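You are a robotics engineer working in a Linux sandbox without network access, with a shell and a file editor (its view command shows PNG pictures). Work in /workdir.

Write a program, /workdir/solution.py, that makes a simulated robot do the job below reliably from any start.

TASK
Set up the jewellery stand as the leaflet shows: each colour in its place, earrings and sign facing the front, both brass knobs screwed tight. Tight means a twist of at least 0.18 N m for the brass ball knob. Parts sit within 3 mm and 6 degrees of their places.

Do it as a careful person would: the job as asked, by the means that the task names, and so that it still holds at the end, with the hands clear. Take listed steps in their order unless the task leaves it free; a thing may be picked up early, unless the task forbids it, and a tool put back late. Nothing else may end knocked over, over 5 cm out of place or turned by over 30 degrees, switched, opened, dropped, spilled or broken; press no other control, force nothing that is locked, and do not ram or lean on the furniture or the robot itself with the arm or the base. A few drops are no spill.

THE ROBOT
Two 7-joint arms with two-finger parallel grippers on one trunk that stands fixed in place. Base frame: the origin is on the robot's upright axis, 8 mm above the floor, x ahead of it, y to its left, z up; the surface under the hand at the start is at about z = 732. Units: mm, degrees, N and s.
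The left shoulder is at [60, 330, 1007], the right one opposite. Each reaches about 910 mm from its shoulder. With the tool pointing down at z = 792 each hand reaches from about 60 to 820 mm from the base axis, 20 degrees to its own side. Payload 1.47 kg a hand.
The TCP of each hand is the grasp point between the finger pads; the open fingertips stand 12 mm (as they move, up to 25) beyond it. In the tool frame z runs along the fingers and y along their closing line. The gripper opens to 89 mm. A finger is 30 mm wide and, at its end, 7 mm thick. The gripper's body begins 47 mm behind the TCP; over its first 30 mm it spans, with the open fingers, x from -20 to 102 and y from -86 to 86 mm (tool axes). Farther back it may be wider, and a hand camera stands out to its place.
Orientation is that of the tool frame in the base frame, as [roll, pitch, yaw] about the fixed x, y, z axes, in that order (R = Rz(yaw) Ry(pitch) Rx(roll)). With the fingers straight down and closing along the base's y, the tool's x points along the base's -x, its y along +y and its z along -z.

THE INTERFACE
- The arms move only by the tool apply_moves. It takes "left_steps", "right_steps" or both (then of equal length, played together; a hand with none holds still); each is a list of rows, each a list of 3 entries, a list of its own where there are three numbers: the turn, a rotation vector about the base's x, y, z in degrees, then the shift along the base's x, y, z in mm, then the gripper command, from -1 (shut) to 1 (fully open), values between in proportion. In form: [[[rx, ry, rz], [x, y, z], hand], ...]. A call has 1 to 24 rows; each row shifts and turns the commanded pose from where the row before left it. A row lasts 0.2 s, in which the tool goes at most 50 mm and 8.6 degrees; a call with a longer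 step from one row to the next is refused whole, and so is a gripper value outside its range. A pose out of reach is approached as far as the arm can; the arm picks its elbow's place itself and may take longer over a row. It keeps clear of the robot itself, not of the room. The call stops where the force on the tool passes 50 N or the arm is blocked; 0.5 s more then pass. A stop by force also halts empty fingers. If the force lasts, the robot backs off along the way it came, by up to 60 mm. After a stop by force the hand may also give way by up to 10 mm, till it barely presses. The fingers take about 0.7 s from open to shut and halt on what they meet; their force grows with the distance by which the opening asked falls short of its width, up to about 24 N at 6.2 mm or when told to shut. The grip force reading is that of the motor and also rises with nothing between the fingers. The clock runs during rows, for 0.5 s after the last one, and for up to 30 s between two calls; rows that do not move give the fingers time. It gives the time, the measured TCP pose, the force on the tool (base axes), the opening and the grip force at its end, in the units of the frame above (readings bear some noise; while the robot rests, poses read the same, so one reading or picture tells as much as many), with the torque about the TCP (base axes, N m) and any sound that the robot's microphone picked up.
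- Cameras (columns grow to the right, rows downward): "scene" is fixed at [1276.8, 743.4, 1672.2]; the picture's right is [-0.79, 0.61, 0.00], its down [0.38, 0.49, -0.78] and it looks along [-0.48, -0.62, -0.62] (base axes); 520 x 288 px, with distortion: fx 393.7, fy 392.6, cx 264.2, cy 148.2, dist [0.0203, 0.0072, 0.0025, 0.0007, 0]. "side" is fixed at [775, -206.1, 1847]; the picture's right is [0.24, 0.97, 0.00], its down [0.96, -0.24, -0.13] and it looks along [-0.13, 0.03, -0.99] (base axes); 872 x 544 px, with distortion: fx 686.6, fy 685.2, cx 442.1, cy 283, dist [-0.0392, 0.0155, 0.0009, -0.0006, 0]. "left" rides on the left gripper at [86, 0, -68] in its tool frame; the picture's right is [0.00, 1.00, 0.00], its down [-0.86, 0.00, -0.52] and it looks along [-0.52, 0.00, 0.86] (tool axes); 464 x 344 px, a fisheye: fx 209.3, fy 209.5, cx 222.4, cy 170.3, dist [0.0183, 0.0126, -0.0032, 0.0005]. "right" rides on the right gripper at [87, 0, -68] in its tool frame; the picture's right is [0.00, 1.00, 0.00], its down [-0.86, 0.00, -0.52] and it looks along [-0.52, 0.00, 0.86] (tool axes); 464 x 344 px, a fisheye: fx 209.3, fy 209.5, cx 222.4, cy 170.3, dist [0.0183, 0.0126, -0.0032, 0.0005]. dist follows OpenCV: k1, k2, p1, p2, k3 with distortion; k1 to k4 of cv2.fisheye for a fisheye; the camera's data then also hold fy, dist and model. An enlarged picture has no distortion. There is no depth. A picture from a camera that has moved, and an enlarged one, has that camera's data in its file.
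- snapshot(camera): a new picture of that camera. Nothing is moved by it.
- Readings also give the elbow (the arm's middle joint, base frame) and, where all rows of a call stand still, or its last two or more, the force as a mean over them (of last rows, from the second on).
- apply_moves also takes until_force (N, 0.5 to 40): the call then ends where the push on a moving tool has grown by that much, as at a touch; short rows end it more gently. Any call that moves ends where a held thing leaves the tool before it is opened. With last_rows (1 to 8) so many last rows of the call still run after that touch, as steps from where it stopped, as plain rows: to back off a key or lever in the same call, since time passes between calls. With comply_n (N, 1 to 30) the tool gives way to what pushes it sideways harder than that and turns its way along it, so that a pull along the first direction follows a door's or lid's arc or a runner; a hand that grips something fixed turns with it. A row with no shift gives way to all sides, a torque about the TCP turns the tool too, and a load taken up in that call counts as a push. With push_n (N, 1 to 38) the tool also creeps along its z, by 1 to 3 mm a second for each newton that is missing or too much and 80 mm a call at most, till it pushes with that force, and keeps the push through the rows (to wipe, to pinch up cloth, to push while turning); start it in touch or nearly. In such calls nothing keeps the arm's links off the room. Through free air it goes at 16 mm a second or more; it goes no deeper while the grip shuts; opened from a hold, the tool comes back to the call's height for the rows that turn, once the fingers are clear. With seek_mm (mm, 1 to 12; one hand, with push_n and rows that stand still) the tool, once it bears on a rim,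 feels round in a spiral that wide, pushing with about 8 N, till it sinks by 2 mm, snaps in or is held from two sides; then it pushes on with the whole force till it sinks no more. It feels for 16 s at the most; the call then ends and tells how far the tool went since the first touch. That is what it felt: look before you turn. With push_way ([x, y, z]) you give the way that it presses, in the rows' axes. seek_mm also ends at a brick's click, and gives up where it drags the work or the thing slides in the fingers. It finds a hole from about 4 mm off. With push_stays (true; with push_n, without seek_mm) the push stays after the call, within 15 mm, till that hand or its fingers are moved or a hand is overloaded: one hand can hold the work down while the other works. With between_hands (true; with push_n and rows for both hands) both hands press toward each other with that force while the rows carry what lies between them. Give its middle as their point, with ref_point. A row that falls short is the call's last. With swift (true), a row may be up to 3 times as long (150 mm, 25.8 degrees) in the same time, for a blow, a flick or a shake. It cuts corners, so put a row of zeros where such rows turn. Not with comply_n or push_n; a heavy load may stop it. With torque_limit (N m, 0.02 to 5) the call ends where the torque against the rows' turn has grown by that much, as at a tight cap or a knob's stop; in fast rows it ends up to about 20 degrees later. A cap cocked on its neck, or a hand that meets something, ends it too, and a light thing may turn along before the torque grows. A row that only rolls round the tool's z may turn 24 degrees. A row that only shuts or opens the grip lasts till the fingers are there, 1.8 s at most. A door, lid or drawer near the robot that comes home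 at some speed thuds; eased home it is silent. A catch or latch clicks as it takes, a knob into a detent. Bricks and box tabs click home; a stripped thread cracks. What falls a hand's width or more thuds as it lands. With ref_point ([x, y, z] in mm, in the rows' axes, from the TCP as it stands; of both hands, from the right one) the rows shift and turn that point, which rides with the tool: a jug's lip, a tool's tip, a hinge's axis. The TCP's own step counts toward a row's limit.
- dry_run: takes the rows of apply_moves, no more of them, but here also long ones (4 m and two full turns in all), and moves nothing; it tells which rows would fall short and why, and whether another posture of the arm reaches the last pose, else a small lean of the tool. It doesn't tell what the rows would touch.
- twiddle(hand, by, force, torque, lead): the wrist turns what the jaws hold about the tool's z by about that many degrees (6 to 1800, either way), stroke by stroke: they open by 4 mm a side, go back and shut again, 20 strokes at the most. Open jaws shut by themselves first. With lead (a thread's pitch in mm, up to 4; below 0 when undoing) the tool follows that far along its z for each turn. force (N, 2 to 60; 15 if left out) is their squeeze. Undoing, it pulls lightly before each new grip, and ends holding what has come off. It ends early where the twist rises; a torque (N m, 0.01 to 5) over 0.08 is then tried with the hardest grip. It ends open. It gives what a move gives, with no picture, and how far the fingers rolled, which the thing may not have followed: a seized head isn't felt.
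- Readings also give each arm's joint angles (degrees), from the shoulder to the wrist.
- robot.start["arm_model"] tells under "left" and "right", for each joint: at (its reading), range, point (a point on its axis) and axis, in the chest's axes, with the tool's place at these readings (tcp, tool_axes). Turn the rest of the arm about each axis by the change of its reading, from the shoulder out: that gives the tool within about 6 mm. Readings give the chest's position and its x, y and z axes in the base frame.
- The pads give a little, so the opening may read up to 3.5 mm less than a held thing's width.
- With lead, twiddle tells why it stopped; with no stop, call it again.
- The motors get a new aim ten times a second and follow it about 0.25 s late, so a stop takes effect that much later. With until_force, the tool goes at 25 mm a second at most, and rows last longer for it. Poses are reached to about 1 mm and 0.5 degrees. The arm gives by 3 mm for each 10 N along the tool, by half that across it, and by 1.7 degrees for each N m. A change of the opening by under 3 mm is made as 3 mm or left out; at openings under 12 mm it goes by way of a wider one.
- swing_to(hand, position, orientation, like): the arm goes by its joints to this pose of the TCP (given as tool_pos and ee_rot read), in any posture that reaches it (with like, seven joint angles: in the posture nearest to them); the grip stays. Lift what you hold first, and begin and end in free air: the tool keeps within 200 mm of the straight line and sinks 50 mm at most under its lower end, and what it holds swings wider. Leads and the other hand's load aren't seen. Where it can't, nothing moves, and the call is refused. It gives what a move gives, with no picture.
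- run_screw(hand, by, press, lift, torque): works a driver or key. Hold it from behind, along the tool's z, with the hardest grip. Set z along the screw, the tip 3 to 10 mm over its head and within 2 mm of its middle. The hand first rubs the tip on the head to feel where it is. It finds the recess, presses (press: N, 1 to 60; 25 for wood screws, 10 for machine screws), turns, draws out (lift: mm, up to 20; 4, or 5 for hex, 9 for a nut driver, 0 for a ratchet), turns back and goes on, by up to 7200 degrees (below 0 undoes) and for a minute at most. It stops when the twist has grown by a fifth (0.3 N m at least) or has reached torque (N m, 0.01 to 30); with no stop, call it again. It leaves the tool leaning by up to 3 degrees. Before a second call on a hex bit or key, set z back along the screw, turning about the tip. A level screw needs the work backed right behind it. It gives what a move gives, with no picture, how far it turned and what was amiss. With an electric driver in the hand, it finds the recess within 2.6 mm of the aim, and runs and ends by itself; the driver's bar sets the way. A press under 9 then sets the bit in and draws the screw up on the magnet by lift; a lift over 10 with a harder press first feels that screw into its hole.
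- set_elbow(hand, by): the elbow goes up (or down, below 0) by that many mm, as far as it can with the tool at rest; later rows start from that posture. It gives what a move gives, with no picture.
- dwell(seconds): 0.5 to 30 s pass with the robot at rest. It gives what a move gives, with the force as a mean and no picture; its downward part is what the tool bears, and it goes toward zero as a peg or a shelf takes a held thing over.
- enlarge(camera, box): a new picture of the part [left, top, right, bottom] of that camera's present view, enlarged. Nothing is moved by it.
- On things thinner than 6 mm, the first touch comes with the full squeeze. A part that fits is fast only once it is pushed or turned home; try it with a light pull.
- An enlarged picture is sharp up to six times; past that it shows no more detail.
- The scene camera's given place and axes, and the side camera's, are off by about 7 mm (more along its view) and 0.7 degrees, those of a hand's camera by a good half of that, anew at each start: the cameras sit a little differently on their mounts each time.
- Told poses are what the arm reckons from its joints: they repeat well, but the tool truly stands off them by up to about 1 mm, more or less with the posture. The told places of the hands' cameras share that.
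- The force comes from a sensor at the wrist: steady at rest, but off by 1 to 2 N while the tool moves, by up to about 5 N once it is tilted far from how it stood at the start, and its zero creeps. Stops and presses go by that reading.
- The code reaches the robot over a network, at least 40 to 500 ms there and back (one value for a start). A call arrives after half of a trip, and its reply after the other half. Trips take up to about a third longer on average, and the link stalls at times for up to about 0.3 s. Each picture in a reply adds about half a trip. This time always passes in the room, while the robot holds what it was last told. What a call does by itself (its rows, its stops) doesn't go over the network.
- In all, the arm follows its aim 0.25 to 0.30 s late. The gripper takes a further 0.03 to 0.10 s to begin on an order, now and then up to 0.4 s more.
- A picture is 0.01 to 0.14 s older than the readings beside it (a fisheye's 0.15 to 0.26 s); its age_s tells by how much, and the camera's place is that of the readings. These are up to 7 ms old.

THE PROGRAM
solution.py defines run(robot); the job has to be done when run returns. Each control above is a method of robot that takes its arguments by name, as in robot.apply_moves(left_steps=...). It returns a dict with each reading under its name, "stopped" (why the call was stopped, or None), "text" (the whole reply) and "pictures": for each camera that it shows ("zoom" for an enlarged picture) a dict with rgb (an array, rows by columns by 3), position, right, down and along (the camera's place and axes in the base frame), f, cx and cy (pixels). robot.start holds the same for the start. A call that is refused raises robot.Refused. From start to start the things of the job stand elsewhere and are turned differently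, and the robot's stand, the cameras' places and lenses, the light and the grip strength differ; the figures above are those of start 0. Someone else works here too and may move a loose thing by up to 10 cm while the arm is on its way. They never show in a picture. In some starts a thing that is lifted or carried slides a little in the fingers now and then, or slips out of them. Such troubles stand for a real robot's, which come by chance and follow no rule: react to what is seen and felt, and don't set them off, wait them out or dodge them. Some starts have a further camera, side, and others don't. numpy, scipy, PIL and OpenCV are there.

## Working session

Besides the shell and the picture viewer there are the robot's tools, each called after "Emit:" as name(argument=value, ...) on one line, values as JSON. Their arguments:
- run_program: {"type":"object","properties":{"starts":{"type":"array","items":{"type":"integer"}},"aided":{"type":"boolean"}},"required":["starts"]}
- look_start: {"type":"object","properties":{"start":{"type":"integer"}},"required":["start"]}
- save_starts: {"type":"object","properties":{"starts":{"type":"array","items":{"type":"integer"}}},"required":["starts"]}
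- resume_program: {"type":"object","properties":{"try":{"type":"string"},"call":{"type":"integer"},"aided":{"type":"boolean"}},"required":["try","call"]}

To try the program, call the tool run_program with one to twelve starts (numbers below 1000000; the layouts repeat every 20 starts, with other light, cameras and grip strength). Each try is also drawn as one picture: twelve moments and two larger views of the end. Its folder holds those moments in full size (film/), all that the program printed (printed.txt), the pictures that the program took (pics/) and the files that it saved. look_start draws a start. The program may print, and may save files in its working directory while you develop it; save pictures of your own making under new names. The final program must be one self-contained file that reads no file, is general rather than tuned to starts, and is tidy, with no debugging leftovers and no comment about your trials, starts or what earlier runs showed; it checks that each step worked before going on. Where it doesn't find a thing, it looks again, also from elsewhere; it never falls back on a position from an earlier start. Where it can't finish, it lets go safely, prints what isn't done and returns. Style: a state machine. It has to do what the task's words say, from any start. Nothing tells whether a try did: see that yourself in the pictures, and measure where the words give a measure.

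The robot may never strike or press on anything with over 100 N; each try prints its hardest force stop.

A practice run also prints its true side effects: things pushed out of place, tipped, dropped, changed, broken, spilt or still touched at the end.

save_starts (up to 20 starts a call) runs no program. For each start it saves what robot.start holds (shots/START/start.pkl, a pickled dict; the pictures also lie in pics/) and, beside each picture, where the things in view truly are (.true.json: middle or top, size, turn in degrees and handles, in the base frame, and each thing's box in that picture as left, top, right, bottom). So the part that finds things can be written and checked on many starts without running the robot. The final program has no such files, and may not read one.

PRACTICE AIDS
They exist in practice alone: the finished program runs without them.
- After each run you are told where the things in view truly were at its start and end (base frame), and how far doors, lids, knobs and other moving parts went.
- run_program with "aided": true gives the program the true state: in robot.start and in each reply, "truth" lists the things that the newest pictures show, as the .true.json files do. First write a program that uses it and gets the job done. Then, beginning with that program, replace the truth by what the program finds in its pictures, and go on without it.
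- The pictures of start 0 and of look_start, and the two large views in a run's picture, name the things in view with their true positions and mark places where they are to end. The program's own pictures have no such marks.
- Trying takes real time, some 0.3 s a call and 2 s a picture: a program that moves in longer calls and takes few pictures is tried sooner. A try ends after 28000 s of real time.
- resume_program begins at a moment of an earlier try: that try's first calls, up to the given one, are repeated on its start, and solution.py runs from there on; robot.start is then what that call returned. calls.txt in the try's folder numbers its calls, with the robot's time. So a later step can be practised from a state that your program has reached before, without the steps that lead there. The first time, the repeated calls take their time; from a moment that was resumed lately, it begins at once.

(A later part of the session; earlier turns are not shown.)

```bash
cd /workdir && cat src/55_look.py src/60_job.py; cat dbg.py x.py
```

```text
# ---------------------------------------------------------------------------
# Looking round
# ---------------------------------------------------------------------------


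class Lookout:
    """Takes the hand cameras to where they can see, and keeps the scene up to date."""

    def __init__(self, scene, hands):
        self.scene, self.hands = scene, hands

    def nearest_hands(self, point):
        return sorted(self.hands, key=lambda hand: norm(point - hand.arm.shoulder) + 0.2 * norm(point - hand.tool[:3, 3]))

    def view(self, point, radius, earlier=(), *but):
        """A picture of the surroundings of a point, from another side than the earlier ones."""
        for hand, farther in itertools.product(self.nearest_hands(point), (0, 80)):
            pose = hand.viewpoint(point, max(230, 1.7 * radius) + farther, earlier, *but)
            if pose is not None:
                hand.travel(pose)
                hand.open(OPEN)
                return hand.zoom(point, radius)
        raise Setback("no camera gets a view of the place")

    def views(self, point, radius, count, *but):
        pictures = []
        for _ in range(count):
            pictures.append(self.view(point, radius, pictures, *but))
        return pictures

    def finger_views(self, hand):
        """Pictures of the hand's own fingers, which also tell roughly where its camera sits."""
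        views = []
        for opening in (44, OPEN):
            hand.open(opening)
            hand.call("dwell", seconds=0.5)
            views.append(hand.zoom(hand.tool[:3, 3], 0.8 * opening))
        sights = [(view, finger_shape(view.opening), lambda by, tool=view.tool: tool @ shift(*by), None) for view in views]
        hand.camera.mount = shift(*-adjust(sights, [5, 5, 5], 10)) @ hand.camera.mount
        return views

    def find_furniture(self, pictures):
        """Find the plinth, the trays and the leaflet. Returns whether all of them were found."""
        scene = self.scene
        for thing in scene.fixed.values():
            thing.pose = None
        score, scene.plinth.pose = scene.find_fixed(scene.plinth, pictures, [680, 0], 320, range(0, 360, 4))
        if score < LIKELY:
            return False
        scene.table, yaws = scene.plinth.pose[2, 3], heading(scene.row[:3, 0]) + np.arange(-40, 41, 4)
        for tray, side in zip(scene.boards[1:], (-1, 1)):
            score, tray.pose = scene.find_fixed(tray, pictures, apply(scene.row, 350 * side * Y), 140, yaws)
            tray.pose[2, 3] = scene.table
            if score < 0.7 * LIKELY:
                return False
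        score, scene.leaflet.pose = scene.find_leaflet(pictures)
        return score > 0.7 * LIKELY

    def survey(self):
        """Find everything on the table, and calibrate the cameras on the way."""
        scene, overviews, fingers = self.scene, [], []
        for x, y in ((620, 300), (600, 200), (560, 400)):
            for hand in self.hands:
                hand.go(straight(hand.tool, pointing_down([x, y * hand.sign, 1095], -10 * hand.sign, 20)))
                fingers += self.finger_views(hand)
                overviews.append(hand.snapshot())
                hand.go(straight(hand.tool, hand.tool @ turn(-90 * hand.sign * Z)))
                overviews.append(hand.snapshot())
                hand.go(straight(hand.tool, hand.rest))
            if self.find_furniture(overviews):
                break
        else:
            raise Setback("the plinth, its trays and the leaflet were not all found")
        close = {board.kind: self.views(board.middle - 20 * X, 215, 2) for board in scene.boards[::-1]}
        scene.calibrate([hand.camera for hand in self.hands], sum(close.values(), overviews), fingers)
        scene.leaflet.pose = scene.find_leaflet(overviews)[1]
        for picture in overviews:
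            scene.balance_colours(picture)
        for part in sorted(scene.parts, key=lambda part: (part.colour == "grey", -part.shape.radius)):
            tray = tray_of(part.kind)
            score, pose = scene.find(part, close[tray], scene.fixed[tray].middle, 250)
            if score > FAINT:
                part.pose = scene.tidied(part, pose)

    def locate(self, part):
        """Measure the pose of a part from nearby. Returns whether it is about where it was thought to be."""
        scene = self.scene
        pictures = self.views(part.middle, part.shape.radius + 30, 2, part)
        score, pose = scene.find(part, pictures, part.middle, 25)
        if score > 0.9 * LIKELY:
            part.pose = scene.tidied(part, pose)
        return score > 0.9 * LIKELY

    def search(self, part):
        """Look for a part round where it was last seen, and then all over the table."""
        scene = self.scene
        last = scene.fixed[tray_of(part.kind)].middle if part.pose is None else part.middle
        last[2] = scene.table + TRAY_TOP
        patches = apply(scene.row, list(itertools.product((-70, 130), range(-480, 481, 240), [TRAY_TOP])))
        for middle in [last, *sorted(patches, key=lambda patch: norm(patch - last))]:
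            part.pose = None
            score, part.pose = scene.find(part, self.views(middle, 170, 2), middle, 150)
            if score > FAINT and self.locate(part):
                return
        part.pose = None
        raise Setback(f"the {part} is nowhere to be seen")
# ---------------------------------------------------------------------------
# The job, as a state machine
# ---------------------------------------------------------------------------

HOVER, SIGHTING = 45.0, 25.0
MOST_SETBACKS = 10
KNOB_OPENING = KNOB_WIDTH + 12
TIGHT = 0.24  # N m, a third more than the task asks for

State = enum.Enum("State", "SURVEY CHOOSE LOCATE PLAN APPROACH GRASP CARRY ALIGN SEAT RELEASE VERIFY "
                           "SCREW TIGHTEN INSPECT RECOVER FINISH")


@dataclass(eq=False)
class Step:
    """One place on the stand, with the part that has been chosen for it."""

    kind: str
    index: int
    part: Thing = None
    tight: bool = False
    done: bool = False
    setbacks: int = 0

    def takes(self, part):
        return part.kind == self.kind and (self.kind not in LEAFLET_COLOURS
                                           or part.colour == LEAFLET_COLOURS[self.kind][self.index])

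    def __str__(self):
        return f"{self.kind} {self.index + 1}"


def sits_at(part, place):
    """Whether a part is well within the tolerance of a place."""
    off = inverse(place) @ part.pose
    period = SYMMETRY[part.kind]
    twist = abs((heading(off[:3, 0]) + period / 2) % period - period / 2) if period else 0
    return norm(apply(off, part.shape.middle) - part.shape.middle) < 2.6 and max(angle(off[:3, 2], Z), twist) < 5


class Job:
    """Each state is a method that returns the next state, or raises a Setback."""

    def __init__(self, robot):
        link, self.scene = Link(robot), Scene()
        self.hands = left, right = [Hand(link, self.scene, side) for side in ("left", "right")]
        left.other, right.other = right, left
        self.lookout = Lookout(self.scene, self.hands)
        self.steps = [Step(kind, index) for kind, places in PLACES.items() for index in range(len(places))]
        self.step, self.hand, self.plan, self.target, self.stroke, self.misses = self.steps[0], None, None, None, [], 0

    def run(self, state=State.SURVEY):
        while state:
            try:
                state = getattr(self, "on_" + state.name.lower())()
            except Setback as setback:
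                print(f"{self.step}: {setback}")
                self.step.setbacks += 1
                state = State.RECOVER if self.step.setbacks <= MOST_SETBACKS else State.FINISH

    @property
    def part(self):
        return self.step.part

    def place(self, step):
        return self.scene.places(step.kind)[step.index]

    @property
    def entry(self):
        return FITS[self.part.kind][1] if self.plan.station.seat else 0

    def tool_for_pick(self):
        return self.part.pose @ self.plan.pick.variant @ self.plan.grasp.pose

    def tool_over(self, pose, height):
        return shift(z=height) @ pose @ self.plan.put.variant @ inverse(self.hand.grip)

    def judge(self, otherwise):
        """The state that follows from where the part has just been seen."""
        step, place = self.step, self.place(self.step)
        if step.kind == "knob":
            threaded = norm(apply(inverse(place), self.part.pose[:3, 3]) - 2 * Z) < 4.5
            if threaded and not step.tight:
                return State.SCREW
            step.done = threaded
        else:
            step.done = sits_at(self.part, place)
        return State.CHOOSE if step.done else otherwise

    def on_survey(self):
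        for hand in self.hands:
            hand.unfold()
        self.lookout.survey()
        kinds, fixed = list(PLACES), self.scene.fixed
        self.steps.sort(key=lambda s: (kinds.index(s.kind), -norm(self.place(s)[:3, 3] - fixed[tray_of(s.kind)].middle)))
        return State.CHOOSE

    def on_choose(self):
        waiting = [step for step in self.steps if not step.done]
        if not waiting:
            return State.INSPECT
        self.step = step = waiting[0]
        if not step.part:
            spare = [part for part in self.scene.parts if step.takes(part) and all(s.part is not part for s in self.steps)]
            step.part = min(spare, key=lambda part: 999 if part.pose is None else angle(part.pose[:3, 2], Z))
        return State.LOCATE

    def on_locate(self):
        if self.part.pose is None or not self.lookout.locate(self.part):
            self.lookout.search(self.part)
        return self.judge(State.PLAN)

    def on_plan(self):
        self.plan = Planner(self.scene, self.hands, self.part).first_carry(self.place(self.step))
        if not self.plan:
            raise Setback(f"no grip takes the {self.part} to its place")
        self.hand = self.plan.hand
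        return State.APPROACH

    def on_approach(self):
        scene, hand, part = self.scene, self.hand, self.part
        hand.open(self.plan.pick.opening)
        hand.travel(shift(z=HOVER) @ self.tool_for_pick())
        pictures = [hand.zoom(part.middle, part.shape.radius + 15)]
        pose = fit(pictures, part.shape, part.pose, scene.solids(part), 2.5, 0.01, spin=3)
        if scene.rate(part, pose, pictures) < FAINT:
            raise Setback(f"the {part} is no longer where it was")
        part.pose = pose
        return State.GRASP

    def on_grasp(self):
        self.hand.lower_to(self.tool_for_pick())
        self.hand.pinch(self.part, self.plan.grasp.width)
        self.hand.rise(22)
        self.misses = 0
        return State.CARRY

    def on_carry(self):
        self.hand.travel(self.tool_over(self.plan.station.pose, self.entry + SIGHTING))
        return State.ALIGN

    def on_align(self):
        scene, hand, part, station = self.scene, self.hand, self.part, self.plan.station
        mouth = apply(station.pose, self.entry * Z)
        pictures = [hand.zoom((part.middle + mouth) / 2, part.shape.radius + SIGHTING), hand.snapshot()]
        pose = fit(pictures[:1], part.shape, part.pose, scene.solids(part), 2.5, 0.01, 0.1 if part.kind == "bridge" else 3, 3)
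        part.pose, hand.grip = pose, inverse(hand.tool) @ pose
        board = scene.board_under(station.pose)
        if board:
            change = scene.anchor(board, pictures, part)
            if change is None:
                raise Setback(f"the {board.kind} is no longer where it was")
            station.pose = change @ station.pose
        on_stand = station.seat and board is scene.plinth
        self.target = scene.true_place(part.kind, station.pose, pictures) if on_stand else station.pose
        return State.SEAT

    def on_seat(self):
        hand = self.hand
        above = self.tool_over(self.target, self.entry + 2.5)
        hand.go(straight(hand.aim, above, 7) + [above])
        hand.press(self.entry + 2.5, 6)
        if (hand.tool - self.tool_over(self.target, 0))[2, 3] > 2 + 3.7 * (self.part.kind == "knob"):
            self.misses += 1
            if self.misses > 3:
                raise Setback(f"the {self.part} does not go into its place")
            hand.rise(self.entry + 5)
            return State.CARRY
        return State.RELEASE

    def on_release(self):
        self.hand.open(self.plan.put.opening)
        self.hand.rise(HOVER)
        self.part.pose = self.target @ self.plan.put.variant
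        return State.VERIFY if self.plan.station.goal else State.LOCATE

    def on_verify(self):
        scene, part = self.scene, self.part
        pictures = [self.hand.zoom(part.middle, part.shape.radius + 15)]
        part.pose = fit(pictures, part.shape, part.pose, scene.solids(part), 4, 3, 3, 3)
        return self.judge(State.LOCATE) if scene.rate(part, part.pose, pictures) > LIKELY else State.LOCATE

    def on_screw(self):
        """Run the knob down its thread, stroke by stroke, until it resists."""
        place = self.place(self.step)
        place[:2, 3] = (place[:2, 3] + self.part.pose[:2, 3]) / 2
        self.hand, grasp, yaws = Planner(self.scene, self.hands, self.part).stroke(place)
        hand, self.target = self.hand, place
        self.stroke = [place @ turn(yaw * Z) @ grasp.pose for yaw in yaws]
        hand.open(KNOB_OPENING)
        hand.travel(shift(z=HOVER) @ self.stroke[0])
        hand.lower_to(self.stroke[0])
        for _ in range(int(THREAD_TURNS * 1.5 * 360 / (yaws[0] - yaws[-1]))):
            hand.shut_on(self.part, grasp.width)
            resists = hand.move(self.stroke, torque_limit=0.12)
            here = np.argmin([norm(turn_between(tool, hand.tool)) for tool in self.stroke])
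            hand.open(KNOB_OPENING)
            hand.go(straight(hand.aim, self.stroke[here]) + self.stroke[here::-1])
            if resists:
                return State.TIGHTEN
        raise Setback("the knob turns without getting tight")

    def on_tighten(self):
        """Turn the knob on in small steps, until the wrist feels enough of a twist."""
        hand, axis_point = self.hand, self.target[:3, 3]
        slack, most = hand.twist(axis_point), 0.0
        hand.shut_on(self.part, KNOB_WIDTH)
        for yaw in np.arange(2.5, min(41, 7.5 * len(self.stroke) - 7), 2.5):
            hand.go([turn(-yaw * Z, axis_point) @ self.stroke[0]] * 2)
            most = max(most, hand.twist(axis_point) - slack)
            if most >= TIGHT:
                break
        print(f"{self.step}: turned with {most:.2f} N m")
        self.step.tight, self.part.pose = most >= TIGHT, self.target
        hand.open(KNOB_OPENING)
        hand.rise(HOVER)
        if not self.step.tight:
            raise Setback("the knob is not yet tight")
        return State.VERIFY

    def on_inspect(self):
        return State.FINISH

    def on_recover(self):
        for hand in self.hands:
            if hand.held and hand.opening > 1:
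                return State.FINISH
            hand.held = None
            if hand.room(hand.tool, hand.opening) < 10:
                hand.rise(HOVER)
        return State.CHOOSE

    def on_finish(self):
        for hand in self.hands:
            hand.park()
        waiting = [str(step) for step in self.steps if not step.done]
        print("Not done: " + ", ".join(waiting) if waiting else "The stand is set up.")


def run(robot):
    Job(robot).run()
import pickle,time,os,sys
np.set_printoptions(precision=1,suppress=True,linewidth=200)
LOG=open('log.txt','w');CALLS=[0];PICS=[];OLD={}
def log(*a): print(*a,file=LOG,flush=True)
def d(a,b): return np.r_[(b-a)[:3,3],turn_between(a,b)]
_call=Link.call
def call(self,name,**k):
    CALLS[0]+=1;r=_call(self,name,**k)
    snd=[l for l in r['text'].split('\n') if l.lower().startswith(('sound','heard','micro'))]
    if r.get('stopped') or snd: log('   call',CALLS[0],name,r.get('stopped'),snd)
    return r
Link.call=call
def keep(f):
    def g(self,*a):
        p=f(self,*a);p.n=CALLS[0];p.side=self.side;PICS.append(p);return p
    return g
Hand.zoom=keep(Hand.zoom);Hand.snapshot=keep(Hand.snapshot)
_fit=fit
def fit(pictures,shape,pose,blockers,*a,**k):
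    r=_fit(pictures,shape,pose,blockers,*a,**k);who=sys._getframe(1).f_code.co_name
    if who.startswith('on_') or who in('anchor','true_place','regrip'):
        nm=[n for n,s in SHAPES.items() if s is shape][0];m=shift(*shape.middle)
        fr=_fit(pictures,shape,r,blockers,1.6,5,3,3)
        log('   fit',who,nm,d(pose@m,r@m),'sup',np.array([100*edge_support(p,shape,r,blockers)[0] for p in pictures]).round(),'free',d(r@m,fr@m))
    return r
def save(job,state):
    sc=job.scene;pics=[]
    for p in PICS:
        im=np.ascontiguousarray(p.shot['rgb'][:,:,::-1])
        for t in sc.known():
            _,px,_=p.outline(t.shape,t.pose,sc.solids(t))
            for u,v in np.round(px).astype(int): im[v,u]=(0,0,255) if t.colour not in('red','pink') else (255,255,0)
        cv2.imwrite('o%04d_%s.png'%(p.n,job.last),im)
        pics.append((p.n,p.side,p.opening,p.shot))
    PICS.clear();OLD.setdefault(CALLS[0],[]).extend(pics);pics=OLD[CALLS[0]];link=job.hands[0].link;keepers=link.robot,link.readings;link.robot=link.readings=None
    if job.plan: job.plan.station.reaches,job.plan.station.found={},{}
    with open('j%04d.pkl'%CALLS[0],'wb') as f: Pk(f).dump((job,state.name if state else None,pics))
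    link.robot,link.readings=keepers
class Pk(pickle.Pickler):
    def persistent_id(self,o): return o.__name__ if isinstance(o,type) and globals().get(o.__name__) is o else None
class Un(pickle.Unpickler):
    def persistent_load(self,n): return globals()[n]
class Stop(Exception): pass
def traced(name):
    f=getattr(Job,name)
    def g(self):
        self.last=name[3:]+'_'+self.step.kind+str(self.step.index);t0=time.process_time();old=self.part.pose if self.part else None
        if STOP(self,name[3:]): raise Stop()
        try: r=f(self)
        except Setback as e: log(CALLS[0],self.last,'SETBACK',e);save(self,State.RECOVER);raise
        x='';h=self.hand;p=self.part
        if name=='on_survey': x=[self.scene.table,self.scene.plinth.middle]+[d(h.camera.told,h.camera.mount) for h in self.hands]+[str(p) for p in self.scene.parts if p.pose is None]
        if name=='on_locate': x=str(p),p.middle,'tilt %.0f'%angle(p.pose[:3,2],Z),'' if old is None else d(old,p.pose)[:3]
        if name=='on_plan' and self.plan: x=h.side,'cost %.1f'%self.plan.cost,'goal' if self.plan.station.goal else self.plan.station.pose[:3,3],'lean %.0f'%angle(self.tool_for_pick()[:3,2],-Z),self.plan.pick.opening,self.plan.put.opening
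        if name in('on_grasp','on_carry'): x=h.opening,h.reading('grasp_force'),h.reading('force')
        if name=='on_seat': x=r.name,d(self.tool_over(self.target,0),h.tool),h.reading('force')
        if name=='on_verify': x=self.step.done,apply(inverse(self.place(self.step)),p.middle)-p.shape.middle
        if name not in('on_choose','on_release'): log(CALLS[0],self.last,*x,'%.0fs'%(time.process_time()-t0))
        save(self,r);return r
    setattr(Job,name,g)
STOP=lambda job,name:False
RESUME=None
def AFTER(job): pass
def run(robot):
    for n in dir(Job):
        if n.startswith('on_'): traced(n)
    t0=time.time()
    if RESUME:
        job,state,_=Un(open('/workdir/runs/%s/j%04d.pkl'%RESUME,'rb')).load();state=State[state];CALLS[0]=RESUME[1]
        link=job.hands[0].link;link.robot,link.readings=robot,dict(robot.start)
    else: job,state=Job(robot),State.SURVEY
    try: job.run(state)
    except Stop: AFTER(job)
    print('real %.0f s, cpu %.0f s'%(time.time()-t0,time.process_time()))
_plan=Job.on_plan
def on_plan(self):
    try: return _plan(self)
    except Setback:
        print('SKIP',self.step);self.step.done=True;return State.CHOOSE
Job.on_plan=on_plan
```

```bash
cd /workdir && cat dev.py ed.py mo.py dims.py m1.py t3.py; ls runs | tail -12; ls data | head -80
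```

```text
from tools import *
import time,sys,os
np.set_printoptions(precision=2,suppress=True,linewidth=170)
def load(g,upto=99):
    for f in sorted(glob.glob('/workdir/src/*.py')):
        if int(os.path.basename(f)[:2])<=upto: exec(compile(open(f).read(),f,'exec'),g)
def draw(pic,items,z=1,col=(0,0,255)):
    im=cv2.resize(np.ascontiguousarray(pic.shot['rgb'][:,:,::-1]),None,fx=z,fy=z,interpolation=cv2.INTER_CUBIC)
    for it in items:
        _,px,_=pic.outline(it[0],it[1],it[2] if len(it)>2 else [])
        for u,v in np.round((px+.5)*z-.5).astype(int): im[v:v+1+(z>1.5),u:u+1+(z>1.5)]=col
    return im
def toolpose(r,h):
    T=np.eye(4);T[:3,:3]=Rot.from_euler('xyz',r[h+'_ee_rot'],degrees=True).as_matrix();T[:3,3]=r[h+'_tool_pos'];return T
def offline(g,run,name='s.pkl'):
    s=int(run.split('start')[1].split('/')[0]);S=pickle.load(open(f'{run}/{name}','rb'));sc=g['Scene']();sc.table=S['table']
    for k,t in sc.fixed.items(): t.pose=S['fixed'][k]
    for t,p in zip(sc.parts,S['parts']): t.pose=p
    st=S.get('start') or pickle.load(open(f'shots/{s}/start.pkl','rb'))
    cams={h:g['Camera'](st['pictures'][h],toolpose(st,h)) for h in('left','right')}
    for c,m in zip(cams.values(),S['cams']): c.mount,c.gains=m
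    return sc,cams,lambda n,h,w=88.9:g['Picture'](loadpic(glob.glob(f'{run}/pics/{n:03d}*.png')[0]),cams[h],w)
def jobat(g,run,n):
    class Un(pickle.Unpickler):
        def persistent_load(self,k): return g[k]
    f=[f for f in sorted(glob.glob(f'/workdir/runs/{run}/j*.pkl')) if int(f[-8:-4])>=n][0]
    job,state,pics=Un(open(f,'rb')).load();cam={h.side:h.camera for h in job.hands}
    return job,{k:g['Picture'](shot,cam[side],w) for k,side,w,shot in pics}
def d(a,b): return np.r_[(b-a)[:3,3],Rot.from_matrix(b[:3,:3]@a[:3,:3].T).as_rotvec(degrees=True)]
import glob
def path(p): return glob.glob(f'/workdir/src/{p}_*.py')[0] if isinstance(p,int) else p
def sub(p,a,b):
    p=path(p);s=open(p).read();assert a in s,(p,a);open(p,'w').write(s.replace(a,b))
def between(p,a,b,new):
    p=path(p);s=open(p).read();i=s.index(a);j=s.index(b,i+1) if b else len(s);open(p,'w').write(s[:i]+new+s[j:])
from tools import *
import sys
fs=[f for a in sys.argv[3:] for f in sorted(glob.glob(a))]
ims=[]
for f in fs:
    im=cv2.imread(f);z=int(sys.argv[2]);im=cv2.resize(im,(z,int(z*im.shape[0]/im.shape[1])),interpolation=cv2.INTER_AREA)
    cv2.putText(im,f.split('/')[-1][:-4],(2,12),0,.45,(255,0,0),1);ims.append(im)
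montage(ims,int(sys.argv[1]),'v/a.png')
from dev import *
load(globals())
def refine(make,p0,sp,obs,out='v/a.png',rise=.3,tilt=.3):
    """obs: (picture, pose, blockers); each gets its own offset"""
    names=list(p0);n=len(names);x=np.r_[[p0[k] for k in names],np.zeros(6*len(obs))];x0=x.copy()
    S=np.r_[[sp.get(k,1.) for k in names],[2,2,rise,tilt,tilt,2]*len(obs)]
    sh=lambda x:make(**dict(zip(names,x[:n])))
    po=lambda x,i:shift(*x[n+6*i:][:3])@turn(x[n+6*i+3:][:3],obs[i][1][:3,3])@obs[i][1]
    for w in (1.2,.8,.6,.4,.4,.3,.3,.3):
        H=np.diag(S**-2.);g=-(x-x0)*S**-2.;shapes=[sh(x)]+[sh(x+1e-4*np.eye(len(x))[j]) for j in range(n)]
        for i,(p,_,bl) in enumerate(obs):
            W=po(x,i);eye=apply(inverse(W),p.eye);pts,px,nr=p.outline(shapes[0],W,bl)
            if not len(pts): continue
            allp=shapes[0].edges(eye)[0];idx=[norm(allp-q).argmin() for q in pts];s=p.scale(W[:3,3])
            off,cl=p.edges_near(px,nr,max(1.5,w*s));tr=cl*np.exp(-.5*(off/(.5*max(1.5,w*s)))**2);b=np.arange(len(px)),tr.argmax(1)
            J=np.zeros((len(px),len(x)))
            for j in range(n):
                e=shapes[j+1].edges(eye)[0]
                if len(e)==len(allp): J[:,j]=((p.project(apply(W,e[idx]))-px)*nr).sum(1)/1e-4
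            for j in range(n+6*i,n+6*i+6): J[:,j]=((p.project(apply(po(x+1e-3*np.eye(len(x))[j],i),pts))-px)*nr).sum(1)/1e-3
            H+=(J.T*tr[b])@J;g+=(J.T*tr[b])@off[b]
        x=x+np.linalg.solve(H,g)
    print({k:round(v,2) for k,v in zip(names,x.tolist())})
    for i,(p,_,bl) in enumerate(obs): print(x[n+6*i:][:6],'%.2f'%edge_support(p,sh(x),po(x,i),bl)[0])
    ims=[]
    for i,(p,_,bl) in enumerate(obs):
        c=p.project(apply(po(x,i),sh(x).middle));r=p.scale(po(x,i)[:3,3])*sh(x).radius*1.05;z=200/r
        im=cv2.copyMakeBorder(draw(p,[(sh(x),po(x,i),bl)],z),400,400,400,400,0);u,v=(c*z).astype(int)+200;ims.append(im[v:v+400,u:u+400])
    montage(ims[:8],4,out)
def seen(run,n,kind=None):
    job,P=jobat(globals(),run,n);t=job.part
    if kind: t=min([t for t in job.scene.known() if t.kind==kind],key=lambda u:norm(u.middle-t.middle))
    return P[n],t.pose,job.scene.solids(t)
from dims import *
def knob(r0,z1,r2,z2,r3,r4,z4,r5,z5,z6,r7,z7):
    return Shape(1.).lathe((r0-.6,0),(r0,.8),(r0,z1),(r2,z2),rims=(1,2,3)).lathe((r3,z2),(r4,z4)).lathe((r4,z4),(r4,17),rims=()).lathe((5,17),(r5,z5),(r5,z6),(r7,z7),(1,30),rims=(1,2))
R='019_start0';ns=[int(f[-21:-17]) for f in sorted(glob.glob(f'runs/{R}/o*locate_knob1.png'))]
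obs=[seen(R,n) for n in [104,109]]+[seen('022_start0',n) for n in (114,118,122)];obs[0]=(obs[0][0],shift(-1)@obs[0][1],obs[0][2])
o=seen('020_start0',123);obs.append((o[0],shift(z=1.5)@o[1],o[2]))
job,_=jobat(globals(),R,104)
fs=sorted(glob.glob(f'runs/{R}/pics/*zoom.png'))
obs+=[(Picture(loadpic(f),job.hands[1].camera),obs[0][1],[]) for f in fs[-8:-6]]
refine(knob,dict(r0=12.2,z1=11.2,r2=11.6,z2=12,r3=8.8,r4=5,z4=14.5,r5=8,z5=20.5,z6=25,r7=5.3,z7=28.5),{},obs,rise=.2)
from t2 import *
class R:
    Refused=KeyError
def world(f):
    sc,get,T=setup(f)
    c=f.replace('.pkl','.parts')
    if not os.path.exists(c):
        P={k:get('areazoom',h)+get('areazoom2',h) for k,h in(('frame tray','right'),('jewellery tray','left'))}
        for t in sorted(sc.parts,key=lambda t:(t.kind=='cone',-t.shape.radius)):
            s,t.pose=sc.find(t,P[tray_of(t.kind)],sc.fixed[tray_of(t.kind)].middle,230)
            if t.colour=='teal': s,t.pose=sc.find(t,get('teal')+get('teal2'),t.middle,25)
        pickle.dump([t.pose for t in sc.parts],open(c,'wb'))
    for t,W in zip(sc.parts,pickle.load(open(c,'rb'))): t.pose=sc.tidied(t,W)
    r=R();r.start=pickle.load(open(f,'rb'))[-1]['start'];link=Link(r)
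    hands=[Hand(link,sc,h) for h in('left','right')]
    return sc,hands
if __name__=='__main__':
  fs=sorted(glob.glob('data/??.pkl'))[int(sys.argv[1])::2] if int(sys.argv[1])<2 else [f'data/{a}.pkl' for a in sys.argv[1:]]
  for f in fs:
    sc,hands=world(f);o=f[5:7];t0=time.time();done=[]
    for kind in PLACES:
        tray=sc.fixed[tray_of(kind)].middle
        for i,place in sorted(enumerate(sc.places(kind)),key=lambda e:-norm(e[1][:3,3]-tray)):
            c=[t for t in sc.parts if t.kind==kind and t not in done and (kind not in LEAFLET_COLOURS or t.colour==LEAFLET_COLOURS[kind][i])]
            t=min(c,key=lambda t:angle(t.pose[:3,2],Z));o+=' '+kind[:2]
            for n in range(4):
                cr=Planner(sc,hands,t).first_carry(place)
                if cr is None: o+='XXXX';break
                o+='%s%.0f'%(cr.hand.side[0].upper(),cr.cost)
                t.pose=cr.station.pose
                if cr.station.goal: break
            t.pose=place;done.append(t)
    print(o,'%.0fs'%(time.time()-t0),flush=True)
016_start0
017_start0
018_start0
019_start0
020_start0
021_start0
022_start0
023_start0
024_start45
024_start47
024_start50
024_start56
20.cal
20.parts
20.pkl
21.cal
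21.parts
21.pkl
26.cal
26.parts
26.pkl
35.cal
35.parts
35.pkl
42.cal
42.parts
42.pkl
43.cal
43.parts
43.pkl
44.cal
44.parts
44.pkl
45.cal
45.parts
45.pkl
47.cal
47.parts
47.pkl
48.cal
48.parts
48.pkl
49.cal
49.parts
49.pkl
50.cal
50.parts
50.pkl
51.cal
51.parts
51.pkl
52.cal
52.parts
52.pkl
53.cal
53.parts
53.pkl
54.cal
54.parts
54.pkl
56.cal
56.parts
56.pkl
57.cal
57.parts
57.pkl
58.cal
58.parts
58.pkl
59.cal
59.parts
59.pkl
```

```bash
cd /workdir && cat runs/024_start50/log.txt | cut -c1-220 | head -150
```

```text
39 survey_post0 742.6951189289442 [670.1 -35.4 754.7] [ 8.1  0.2 -7.6  0.   0.2 -0.1] [ 4.8  0.2  1.5 -0.1  0.1  0.1] 34s
43 locate_post1 gold post [ 616.6 -440.   800. ] tilt 0 [ 0.4  0.1 -0.3] 0s
43 plan_post1 right cost 0.1 goal lean 0 30 30 0s
   fit on_approach post [-0.5  0.4 -0.  -0.  -0.  -2.5] sup [78.] free [-0.3 -0.  -1.2  0.1 -1.1 -0. ]
46 approach_post1 0s
49 grasp_post1 14.0 28.0 [ 0.1 -0.2 -0.8] 0s
50 carry_post1 14.0 27.7 [ 0.  -0.1 -0.5] 0s
   fit on_align post [-0.2 -0.2 -0.   0.2  0.4 -0.2] sup [78.] free [-0.6 -0.  -0.6  0.  -0.3 -0.4]
   fit anchor plinth [ 0.   0.4  0.5 -0.   0.   0.1] sup [89. 91.] free [ 0.  -0.   0.  -0.1  0.1  0. ]
52 align_post1 0s
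54 seat_post1 RELEASE [-0.  -0.1 -0.4  0.1  0.8  0.2] [0.  0.3 4.9] 0s
   fit on_verify post [-0.8 -1.  -2.2 -0.1 -0.3  0.7] sup [79.] free [-0.  -0.  -0.1 -0.  -0.1  0.2]
57 verify_post1 True [-0.9 -0.9 -2.2] 0s
62 locate_post0 gold post [ 620.3 -499.8  800.7] tilt 0 [-1.7  1.6  0.1] 0s
62 plan_post0 right cost 0.0 goal lean 0 30 30 0s
   fit on_approach post [ 0.4  0.3 -0.  -0.   0.   1.8] sup [75.] free [-1.4 -0.1 -2.3 -0.2 -0.9  1.1]
65 approach_post0 0s
68 grasp_post0 14.0 28.6 [ 0.2  0.  -0.4] 0s
69 carry_post0 14.0 27.9 [ 0.1 -0.1 -0.8] 0s
   fit on_align post [-0.3 -0.7 -0.   0.1 -0.1  0.2] sup [76.] free [-2.2 -0.1 -2.2  0.2 -1.1 -1.2]
   fit anchor plinth [-0.2 -0.4 -0.3 -0.  -0.  -0.1] sup [78. 91.] free [-0.  -0.  -0.  -0.1 -0.   0. ]
71 align_post0 0s
73 seat_post0 RELEASE [-0.3  0.2  0.7 -0.3  0.3  0.1] [-0.8  0.   4.7] 0s
   fit on_verify post [-2.  -0.  -2.4 -0.  -1.2  0.1] sup [77.] free [-0.3 -0.  -0.5  0.1 -0.2 -0.5]
76 verify_post0 False [-2.   0.1 -2.4] 0s
81 locate_post0 gold post [ 611.8 -161.5  806.3] tilt 0 [0.1 0.1 2.8] 0s
85 locate_bridge0 walnut bridge [ 741.5 -376.3  772.7] tilt 0 [-0.2 -0.2 -0.3] 1s
85 plan_bridge0 right cost 0.7 goal lean 0 58 58 0s
   fit on_approach bridge [-0.3  0.1  0.  -0.  -0.  -0. ] sup [88.] free [ 0.  -0.1  0.3 -0.1  0.   0. ]
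88 approach_bridge0 0s
91 grasp_bridge0 42.1 27.7 [ 0.1 -0.2 -1.2] 0s
93 carry_bridge0 42.1 28.4 [ 0.2 -0.1 -0.9] 0s
   fit on_align bridge [ 0.6 -0.6 -0.  -0.1 -0.   0.1] sup [76.] free [ 0.  -0.1 -0.1 -0.1  0.2 -0. ]
   fit anchor plinth [ 0.1  0.5 -0.8 -0.   0.  -0. ] sup [92. 85.] free [-0.2  0.1  0.7 -0.   0.4  0. ]
95 align_bridge0 0s
97 seat_bridge0 RELEASE [ 0.9  0.4  0.6 -0.1 -0.2 -0.1] [-0.9 -0.2  4.4] 0s
   fit on_verify bridge [-0.2  0.6  0.1 -0.1  0.1 -0.1] sup [84.] free [-0.  0.  0. -0.  0. -0.]
100 verify_bridge0 True [-0.1  0.6  0.1] 0s
105 locate_knob1 gold knob [ 675.3 -391.   772.5] tilt 0 [-0.  -0.3 -1.5] 2s
105 plan_knob1 right cost 0.1 goal lean 0 41 41 0s
   fit on_approach knob [-0.8  0.2  0.   0.   0.  -0. ] sup [5.] free [-0.4  0.2 -0.3  0.6 -0.1  0. ]
108 approach_knob1 SETBACK the gold knob is no longer where it was
108 recover_knob1 0s
121 locate_knob1 gold knob [ 624.  -457.6  773.6] tilt 0 [-51.2 -66.6   1. ] 5s
121 plan_knob1 right cost 0.1 goal lean 0 41 41 0s
   fit on_approach knob [-0.2 -0.1  0.   0.   0.  -0.1] sup [84.] free [ 0.2 -0.   0.4  0.3  0.2  0. ]
124 approach_knob1 0s
127 grasp_knob1 26.1 28.2 [ 0.  -0.4 -0.7] 0s
128 carry_knob1 26.1 27.4 [ 0.2 -0.1 -0.6] 0s
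   fit on_align knob [ 0.1 -0.8 -0.  -0.1  0.3 -0.4] sup [78.] free [-0.5 -0.2 -0.6  0.  -0.2  0. ]
   fit anchor plinth [ 0.1  0.4  0.7 -0.   0.   0.1] sup [44. 88.] free [-0.  -0.   0.1 -0.1  0.3 -0. ]
   fit true_place post [ 0.  -0.9 -0.   0.   0.   0.2] sup [68. 57.] free [-1.6 -0.5  1.  -0.8  2.7 -0.3]
130 align_knob1 0s
133 seat_knob1 CARRY [-0.3 -0.1 15.1 -0.2  0.1  0.2] [ 0.2 -0.2 -1.6] 0s
134 carry_knob1 26.1 27.9 [ 0.2 -0.1 -1.7] 0s
   fit on_align knob [-0.2  0.1 -0.  -0.1  0.1  0. ] sup [80.] free [-0.2 -0.  -0.2  0.   0.  -0. ]
   fit anchor plinth [ 0.1 -0.1  0.4  0.   0.   0. ] sup [43. 85.] free [-0.  -0.   0.2 -0.2  0.4 -0. ]
   fit true_place post [-0.1  1.1  0.  -0.   0.   0.1] sup [34. 29.] free [ 0.1 -0.1 -0.   0.4 -0.   1.2]
136 align_knob1 0s
138 seat_knob1 RELEASE [ 0.9 -0.3  5.6  0.2 -0.4  0.2] [ 0.5 -1.   4.1] 0s
   fit on_verify knob [-0.2 -1.5  4.2 -2.3  6.6 -0. ] sup [57.] free [ 0.4  0.2  0.8  0.   0.5 -0. ]
141 verify_knob1 False [-0.4 -0.4  4.2] 0s
   call 163 apply_moves stopped in row 4 (left hand): the torque grew by the amount asked; the commanded pose is now the measured one []
165 screw_knob1 1s
184 tighten_knob1 SETBACK the knob is not yet tight
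184 recover_knob1 0s
189 locate_knob1 gold knob [596.   81.6 867.4] tilt 1 [ 1.2 -0.6  1.5] 0s
   call 204 apply_moves stopped in row 14 (left hand): the torque grew by the amount asked; the commanded pose is now the measured one []
206 screw_knob1 1s
210 tighten_knob1 0s
   fit on_verify knob [ 0.9  0.6 -0.2 -0.2  0.4  0. ] sup [83.] free [ 0. -0. -0.  0.  0.  0.]
211 verify_knob1 True [ 1.  -0.1 -0.2] 0s
217 locate_knob0 gold knob [ 712.4 -564.4  752.5] tilt 111 [-0.3 -0.6 -1. ] 2s
217 plan_knob0 14s
221 locate_cone2 grey cone [ 608.5 -325.4  776.8] tilt 0 [-0.4 -0.1  0. ] 0s
221 plan_cone2 right cost 0.0 goal lean 0 41 41 0s
   fit on_approach cone [ 0.1  0.1 -0.   0.   0.  -0.3] sup [78.] free [-0.2 -0.  -0.3  0.2  0.1  0. ]
224 approach_cone2 0s
227 grasp_cone2 25.0 27.9 [ 0.1 -0.5 -0.3] 0s
228 carry_cone2 25.0 28.0 [ 0.  -0.4 -0.2] 0s
   fit on_align cone [ 0.7 -0.8 -0.   0.5  0.5 -0. ] sup [67.] free [-0.2 -0.1 -0.2  0.2 -0.3 -0. ]
   fit anchor plinth [-0.  -0.1 -0.4 -0.   0.  -0. ] sup [ 0. 87.] free [-0.  -0.   0.1 -0.1  0.2 -0. ]
   fit true_place bridge [-0.   0.   0.  -0.  -0.  -0.5] sup [75. 71.] free [ 0.3  0.2  0.5 -0.  -0.4  0. ]
230 align_cone2 0s
232 seat_cone2 RELEASE [1.1 0.5 0.5 0.2 0.1 0.1] [ 0.5 -1.1  6. ] 0s
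   fit on_verify cone [ 0.2  0.4 -0.1 -0.1 -0.2  0. ] sup [76.] free [ 0. -0.  0.  0.  0.  0.]
235 verify_cone2 True [ 0.7  0.5 -0.1] 0s
240 locate_cone1 grey cone [ 561.4 -364.1  769.7] tilt 0 [-0.7 -0.1  0.2] 2s
240 plan_cone1 right cost 0.5 goal lean 0 41 41 0s
   fit on_approach cone [ 0.2  0.1 -0.   0.   0.   0.1] sup [76.] free [ 0.1  0.   0.2  0.1  0.3 -0. ]
243 approach_cone1 0s
246 grasp_cone1 25.0 28.2 [ 0.2 -0.3 -0.2] 0s
247 carry_cone1 25.0 28.1 [ 0.2 -0.5 -0.1] 0s
   fit on_align cone [-0.3 -0.7  0.   0.1 -0.1 -0. ] sup [75.] free [ 0.  0.  0. -0.  0. -0.]
   fit anchor plinth [-0.2 -0.1  0.2 -0.   0.   0. ] sup [80. 83.] free [-0.   0.1 -0.1 -0.1  0.2 -0. ]
   fit true_place bridge [ 0.   0.5 -0.  -0.  -0.  -0.5] sup [71. 71.] free [ 0.   0.   0.  -0.  -0.2 -0. ]
249 align_cone1 0s
251 seat_cone1 RELEASE [ 0.5 -0.1 -0.1  0.1 -0.2 -0.1] [-0.6 -1.2  5.5] 0s
   fit on_verify cone [-0.1 -0.4 -0.9 -0.1  0.   0. ] sup [76.] free [-0. -0. -0.  0. -0.  0.]
254 verify_cone1 True [-0.1  0.2 -0.9] 0s
259 locate_cone0 grey cone [ 559.5 -224.1  769.6] tilt 0 [-0.5 -0.4  0.3] 2s
259 plan_cone0 right cost 0.6 goal lean 0 41 41 0s
   fit on_approach cone [ 0.2 -0.2  0.   0.  -0.   0.2] sup [78.] free [ 0.1 -0.   0.2  0.  -0.2 -0. ]
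262 approach_cone0 0s
265 grasp_cone0 25.0 28.1 [ 0.  -0.4  0. ] 0s
266 carry_cone0 25.0 28.0 [ 0.1 -0.1  0.4] 0s
   fit on_align cone [ 0.2  0.4 -0.  -0.3  0.2 -0. ] sup [73.] free [-0.6 -0.1 -0.6  0.1 -0.8  0. ]
   fit anchor plinth [ 0.4 -0.9 -0.2  0.   0.  -0.1] sup [75. 96.] free [-0.  -0.   0.   0.1  0.   0. ]
   fit true_place bridge [-0.1  0.6  0.  -0.  -0.  -0.3] sup [64. 72.] free [ 0.2  0.6  0.3 -0.2 -0.4  0.1]
268 align_cone0 0s
270 seat_cone0 RELEASE [ 0.4  0.3  0.3  0.1 -0.4  0. ] [-0.6 -0.9  5.7] 0s
   fit on_verify cone [ 0.2 -0.2 -0.2 -0.1  0.1 -0. ] sup [77.] free [ 0. -0.  0. -0. -0. -0.]
273 verify_cone0 True [-0.3  0.3 -0.2] 0s
280 locate_ring0 gold ring [622.5 243.5 761.7] tilt 0 [-0.5 -0.4 -1.8] 1s
280 plan_ring0 left cost 1.0 goal lean 10 39 39 0s
   fit on_approach ring [-0.6  1.1  0.  -0.   0.   0. ] sup [77.] free [ 1.9 -0.2  3.2 -0.9 -1.2  0. ]
283 approach_ring0 0s
286 grasp_ring0 21.8 27.9 [-0.2  0.2 -0.2] 0s
287 carry_ring0 21.8 28.1 [-0.2  0.2 -0.2] 0s
   fit on_align ring [ 0.4  0.5  0.  -0.1  0.4  0. ] sup [67.] free [ 1.1 -1.7  3.  -1.4 -1.   0. ]
   fit anchor plinth [ 1.1  0.3 -0.3  0.   0.  -0. ] sup [ 0. 95.] free [-0.1 -0.   0.5 -0.1  0.4 -0. ]
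   fit true_place cone [-1.1  1.1  0.  -0.   0.  -0. ] sup [68. 55.] free [ 0.3 -0.5  1.4 -0.2  0.6  0. ]
289 align_ring0 0s
291 seat_ring0 RELEASE [ 0.2  0.3 -1.1 -0.3  0.   0.1] [-0.6  0.6  6.2] 0s
   fit on_verify ring [ 1.  -1.5  2.1 -0.4 -0.   0. ] sup [82.] free [ 0.  -0.   0.1 -0.  -0.  -0. ]
294 verify_ring0 True [-0.1 -0.3  2.1] 0s
299 locate_ring1 red ring [597.7 310.1 762.6] tilt 1 [-1.1  0.4 -0.9] 1s
299 plan_ring1 left cost 0.0 goal lean 1 39 39 0s
   fit on_approach ring [ 0.  -0.7  0.   0.   0.   1.9] sup [79.] free [ 1.4  0.5  2.4  0.6 -1.   0. ]
302 approach_ring1 0s
305 grasp_ring1 22.6 27.6 [-0.2  0.2 -0.3] 0s
306 carry_ring1 22.6 27.2 [-0.2  0.3 -0.2] 0s
   fit on_align ring [ 0.3 -0.   0.   0.3 -0.1  0. ] sup [70.] free [ 1.2 -0.6  1.5 -0.5 -1.1 -0. ]
   fit anchor plinth [-0.6  0.1  0.2 -0.   0.  -0. ] sup [ 0. 94.] free [-0.   0.1  0.3 -0.2  0.4 -0. ]
   fit true_place cone [-0.1  1.6  0.  -0.   0.  -0. ] sup [71. 57.] free [ 0.5 -0.2  1.  -0.2  0.3  0. ]
308 align_ring1 0s
310 seat_ring1 RELEASE [ 0.7 -0.6 -0.1 -0.3 -0.2 -0. ] [-0.3 -0.1  5.5] 0s
   fit on_verify ring [ 1.8 -1.6  1.9 -0.  -0.3 -0. ] sup [85.] free [ 0.  -0.   0.1 -0.  -0.  -0. ]
313 verify_ring1 True [ 1.6 -0.1  1.9] 0s
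318 locate_ring2 teal ring [608.6 189.5 763.6] tilt 0 [-0.  -0.5  0.7] 1s
318 plan_ring2 left cost 0.0 goal lean 0 39 39 0s
   fit on_approach ring [ 0.1  0.5  0.   0.  -0.   0. ] sup [87.] free [ 0.8 -0.2  1.4 -0.3 -1.1 -0. ]
321 approach_ring2 0s
324 grasp_ring2 21.8 28.5 [-0.3  0.3 -0.3] 0s
325 carry_ring2 21.8 28.3 [-0.5  0.2 -0.3] 0s
   fit on_align ring [ 0.1  0.2  0.  -0.5 -0.3  0. ] sup [77.] free [ 0.8 -0.7  1.2 -0.7 -0.9  0. ]
   fit anchor plinth [-0.3 -0.4  0.7  0.   0.   0.1] sup [81. 93.] free [-0.  -0.   0.  -0.   0.2 -0. ]
   fit true_place cone [ 0.4  1.9  0.  -0.   0.   0. ] sup [73. 53.] free [ 0.2 -0.2  0.6 -0.3  0.4  0. ]
327 align_ring2 0s
329 seat_ring2 RELEASE [ 0.  -0.4  0.3 -0.5  0.   0.2] [-0.7  0.3  6.1] 0s
```

```bash
cd /workdir && cat runs/024_start50/log.txt | cut -c1-220 | tail -n +151; sed -n '128,140p;365,380p' runs/024_start50/calls.txt | cut -c1-400
```

```text
   fit on_verify ring [ 0.7 -1.2  1.2 -0.1 -0.3  0. ] sup [80.] free [ 0. -0.  0. -0. -0.  0.]
332 verify_ring2 True [1.2 0.6 1.2] 0s
337 locate_card0 pink card [549.8 375.6 781.8] tilt 2 [-2.   0.6  3.2] 0s
337 plan_card0 left cost 4.7 [666.6 -36.  755.4] lean 20 18 18 0s
   fit on_approach card [-0.2  1.8  0.   0.   0.  -0. ] sup [76.] free [-0.1  1.4  0.9  0.6  0.1 -0. ]
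340 approach_card0 0s
343 grasp_card0 2.3 24.4 [-0.4  0.1 -0.2] 0s
344 carry_card0 2.3 24.0 [-0.3  0.   0. ] 0s
   fit on_align card [ 0.8 -0.3 -0.  -1.1 -0.4 -0.1] sup [84.] free [ 0.1 -0.8 -0.9  0.5  0.   0. ]
   fit anchor plinth [ 0.3  1.2  0.6 -0.  -0.   0.2] sup [72. 76.] free [ 0.2 -0.5 -0.9 -0.3 -0.2 -0.1]
346 align_card0 0s
348 seat_card0 RELEASE [ 0.9  0.7 -0.7 -0.7 -0.2 -0.3] [-1.2  0.7  6. ] 0s
355 locate_card0 pink card [666.1 -36.3 788.2] tilt 2 [-3.  -1.3  0.1] 1s
355 plan_card0 1s
359 locate_card1 blue card [562.1 199.8 779.8] tilt 0 [-0.4  0.1  0.8] 1s
359 plan_card1 right cost 4.4 goal lean 20 18 18 0s
   fit on_approach card [-0.2  0.  -0.   0.  -0.   0.3] sup [93.] free [ 0.2 -0.2 -0.4 -0.2 -0.3 -0. ]
364 approach_card1 0s
367 grasp_card1 2.3 24.7 [ 0.  -0.8 -0.5] 0s
368 carry_card1 2.3 24.0 [ 0.1 -0.7 -0.3] 0s
   fit on_align card [0.7 0.2 0.  0.4 0.1 0.3] sup [88.] free [-0.1 -0.2 -0.8  0.1 -0.  -0.2]
   fit anchor plinth [-1.  -0.3 -0.8 -0.   0.  -0.1] sup [90. 87.] free [-0.   0.   0.1 -0.1  0.1 -0. ]
370 align_card1 0s
373 seat_card1 CARRY [ 0.7 -0.3 44.7  0.3 -1.3  0.1] [ 0.3 -1.  -0.1] 0s
374 carry_card1 2.3 24.7 [ 0.3 -0.7 -0.3] 0s
   fit on_align card [ 0.3 -0.2  0.  -0.4 -0.5  0.2] sup [84.] free [ 0.2  1.   2.5  0.3 -0.   0.6]
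   fit anchor plinth [-0.3  0.1 -0.2  0.   0.   0. ] sup [89. 84.] free [-0.1 -0.   0.4 -0.   0.3  0. ]
376 align_card1 0s
379 seat_card1 CARRY [ 0.1 -0.4 45.   0.5 -1.6 -0.2] [ 0.1 -0.7 -0.5] 0s
380 carry_card1 2.3 24.1 [ 0.1 -1.1 -0.4] 0s
   fit on_align card [-0.5 -0.5  0.  -0.1  0.2 -0.1] sup [87.] free [ 0.1  0.7  2.8 -0.3 -0.1  0.4]
   fit anchor plinth [ 0.2 -0.4  0.1  0.   0.   0. ] sup [83. 78.] free [-0.1 -0.1  0.5 -0.   0.5  0. ]
382 align_card1 0s
385 seat_card1 CARRY [-0.7 -1.1 44.1  1.1 -1.1  0. ] [ 0.2 -1.1  0. ] 0s
386 carry_card1 2.3 24.6 [-0.1 -0.9 -0.1] 0s
   fit on_align card [ 0.8  0.4  0.  -0.1  0.   1.2] sup [80.] free [-0.  -0.1 -0.2  0.  -0.  -0.1]
   fit anchor plinth [ 0.1  0.3 -0.7  0.   0.  -0.1] sup [87. 89.] free [-0.  -0.   0.1  0.2 -0.   0. ]
388 align_card1 0s
390 seat_card1 SETBACK the blue card does not go into its place
390 recover_card1 0s
392 finish_card1 0s
128 264.8 s apply_moves
129 265.0 s enlarge
130 265.3 s snapshot
131 267.2 s apply_moves
132 270.3 s apply_moves
133 272.4 s apply_moves
134 273.5 s apply_moves
135 273.6 s enlarge
136 273.9 s snapshot
137 275.9 s apply_moves
138 278.9 s apply_moves
139 280.8 s apply_moves
140 283.4 s apply_moves
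365 747.5 s apply_moves
366 748.8 s apply_moves
367 750.2 s apply_moves
368 755.4 s apply_moves
369 755.6 s enlarge
370 755.8 s snapshot
371 757.8 s apply_moves
372 761.1 s apply_moves
373 762.5 s apply_moves
374 763.6 s apply_moves
375 763.8 s enlarge
376 764.0 s snapshot
377 766.0 s apply_moves
378 769.3 s apply_moves
379 770.8 s apply_moves
380 771.9 s apply_moves
```

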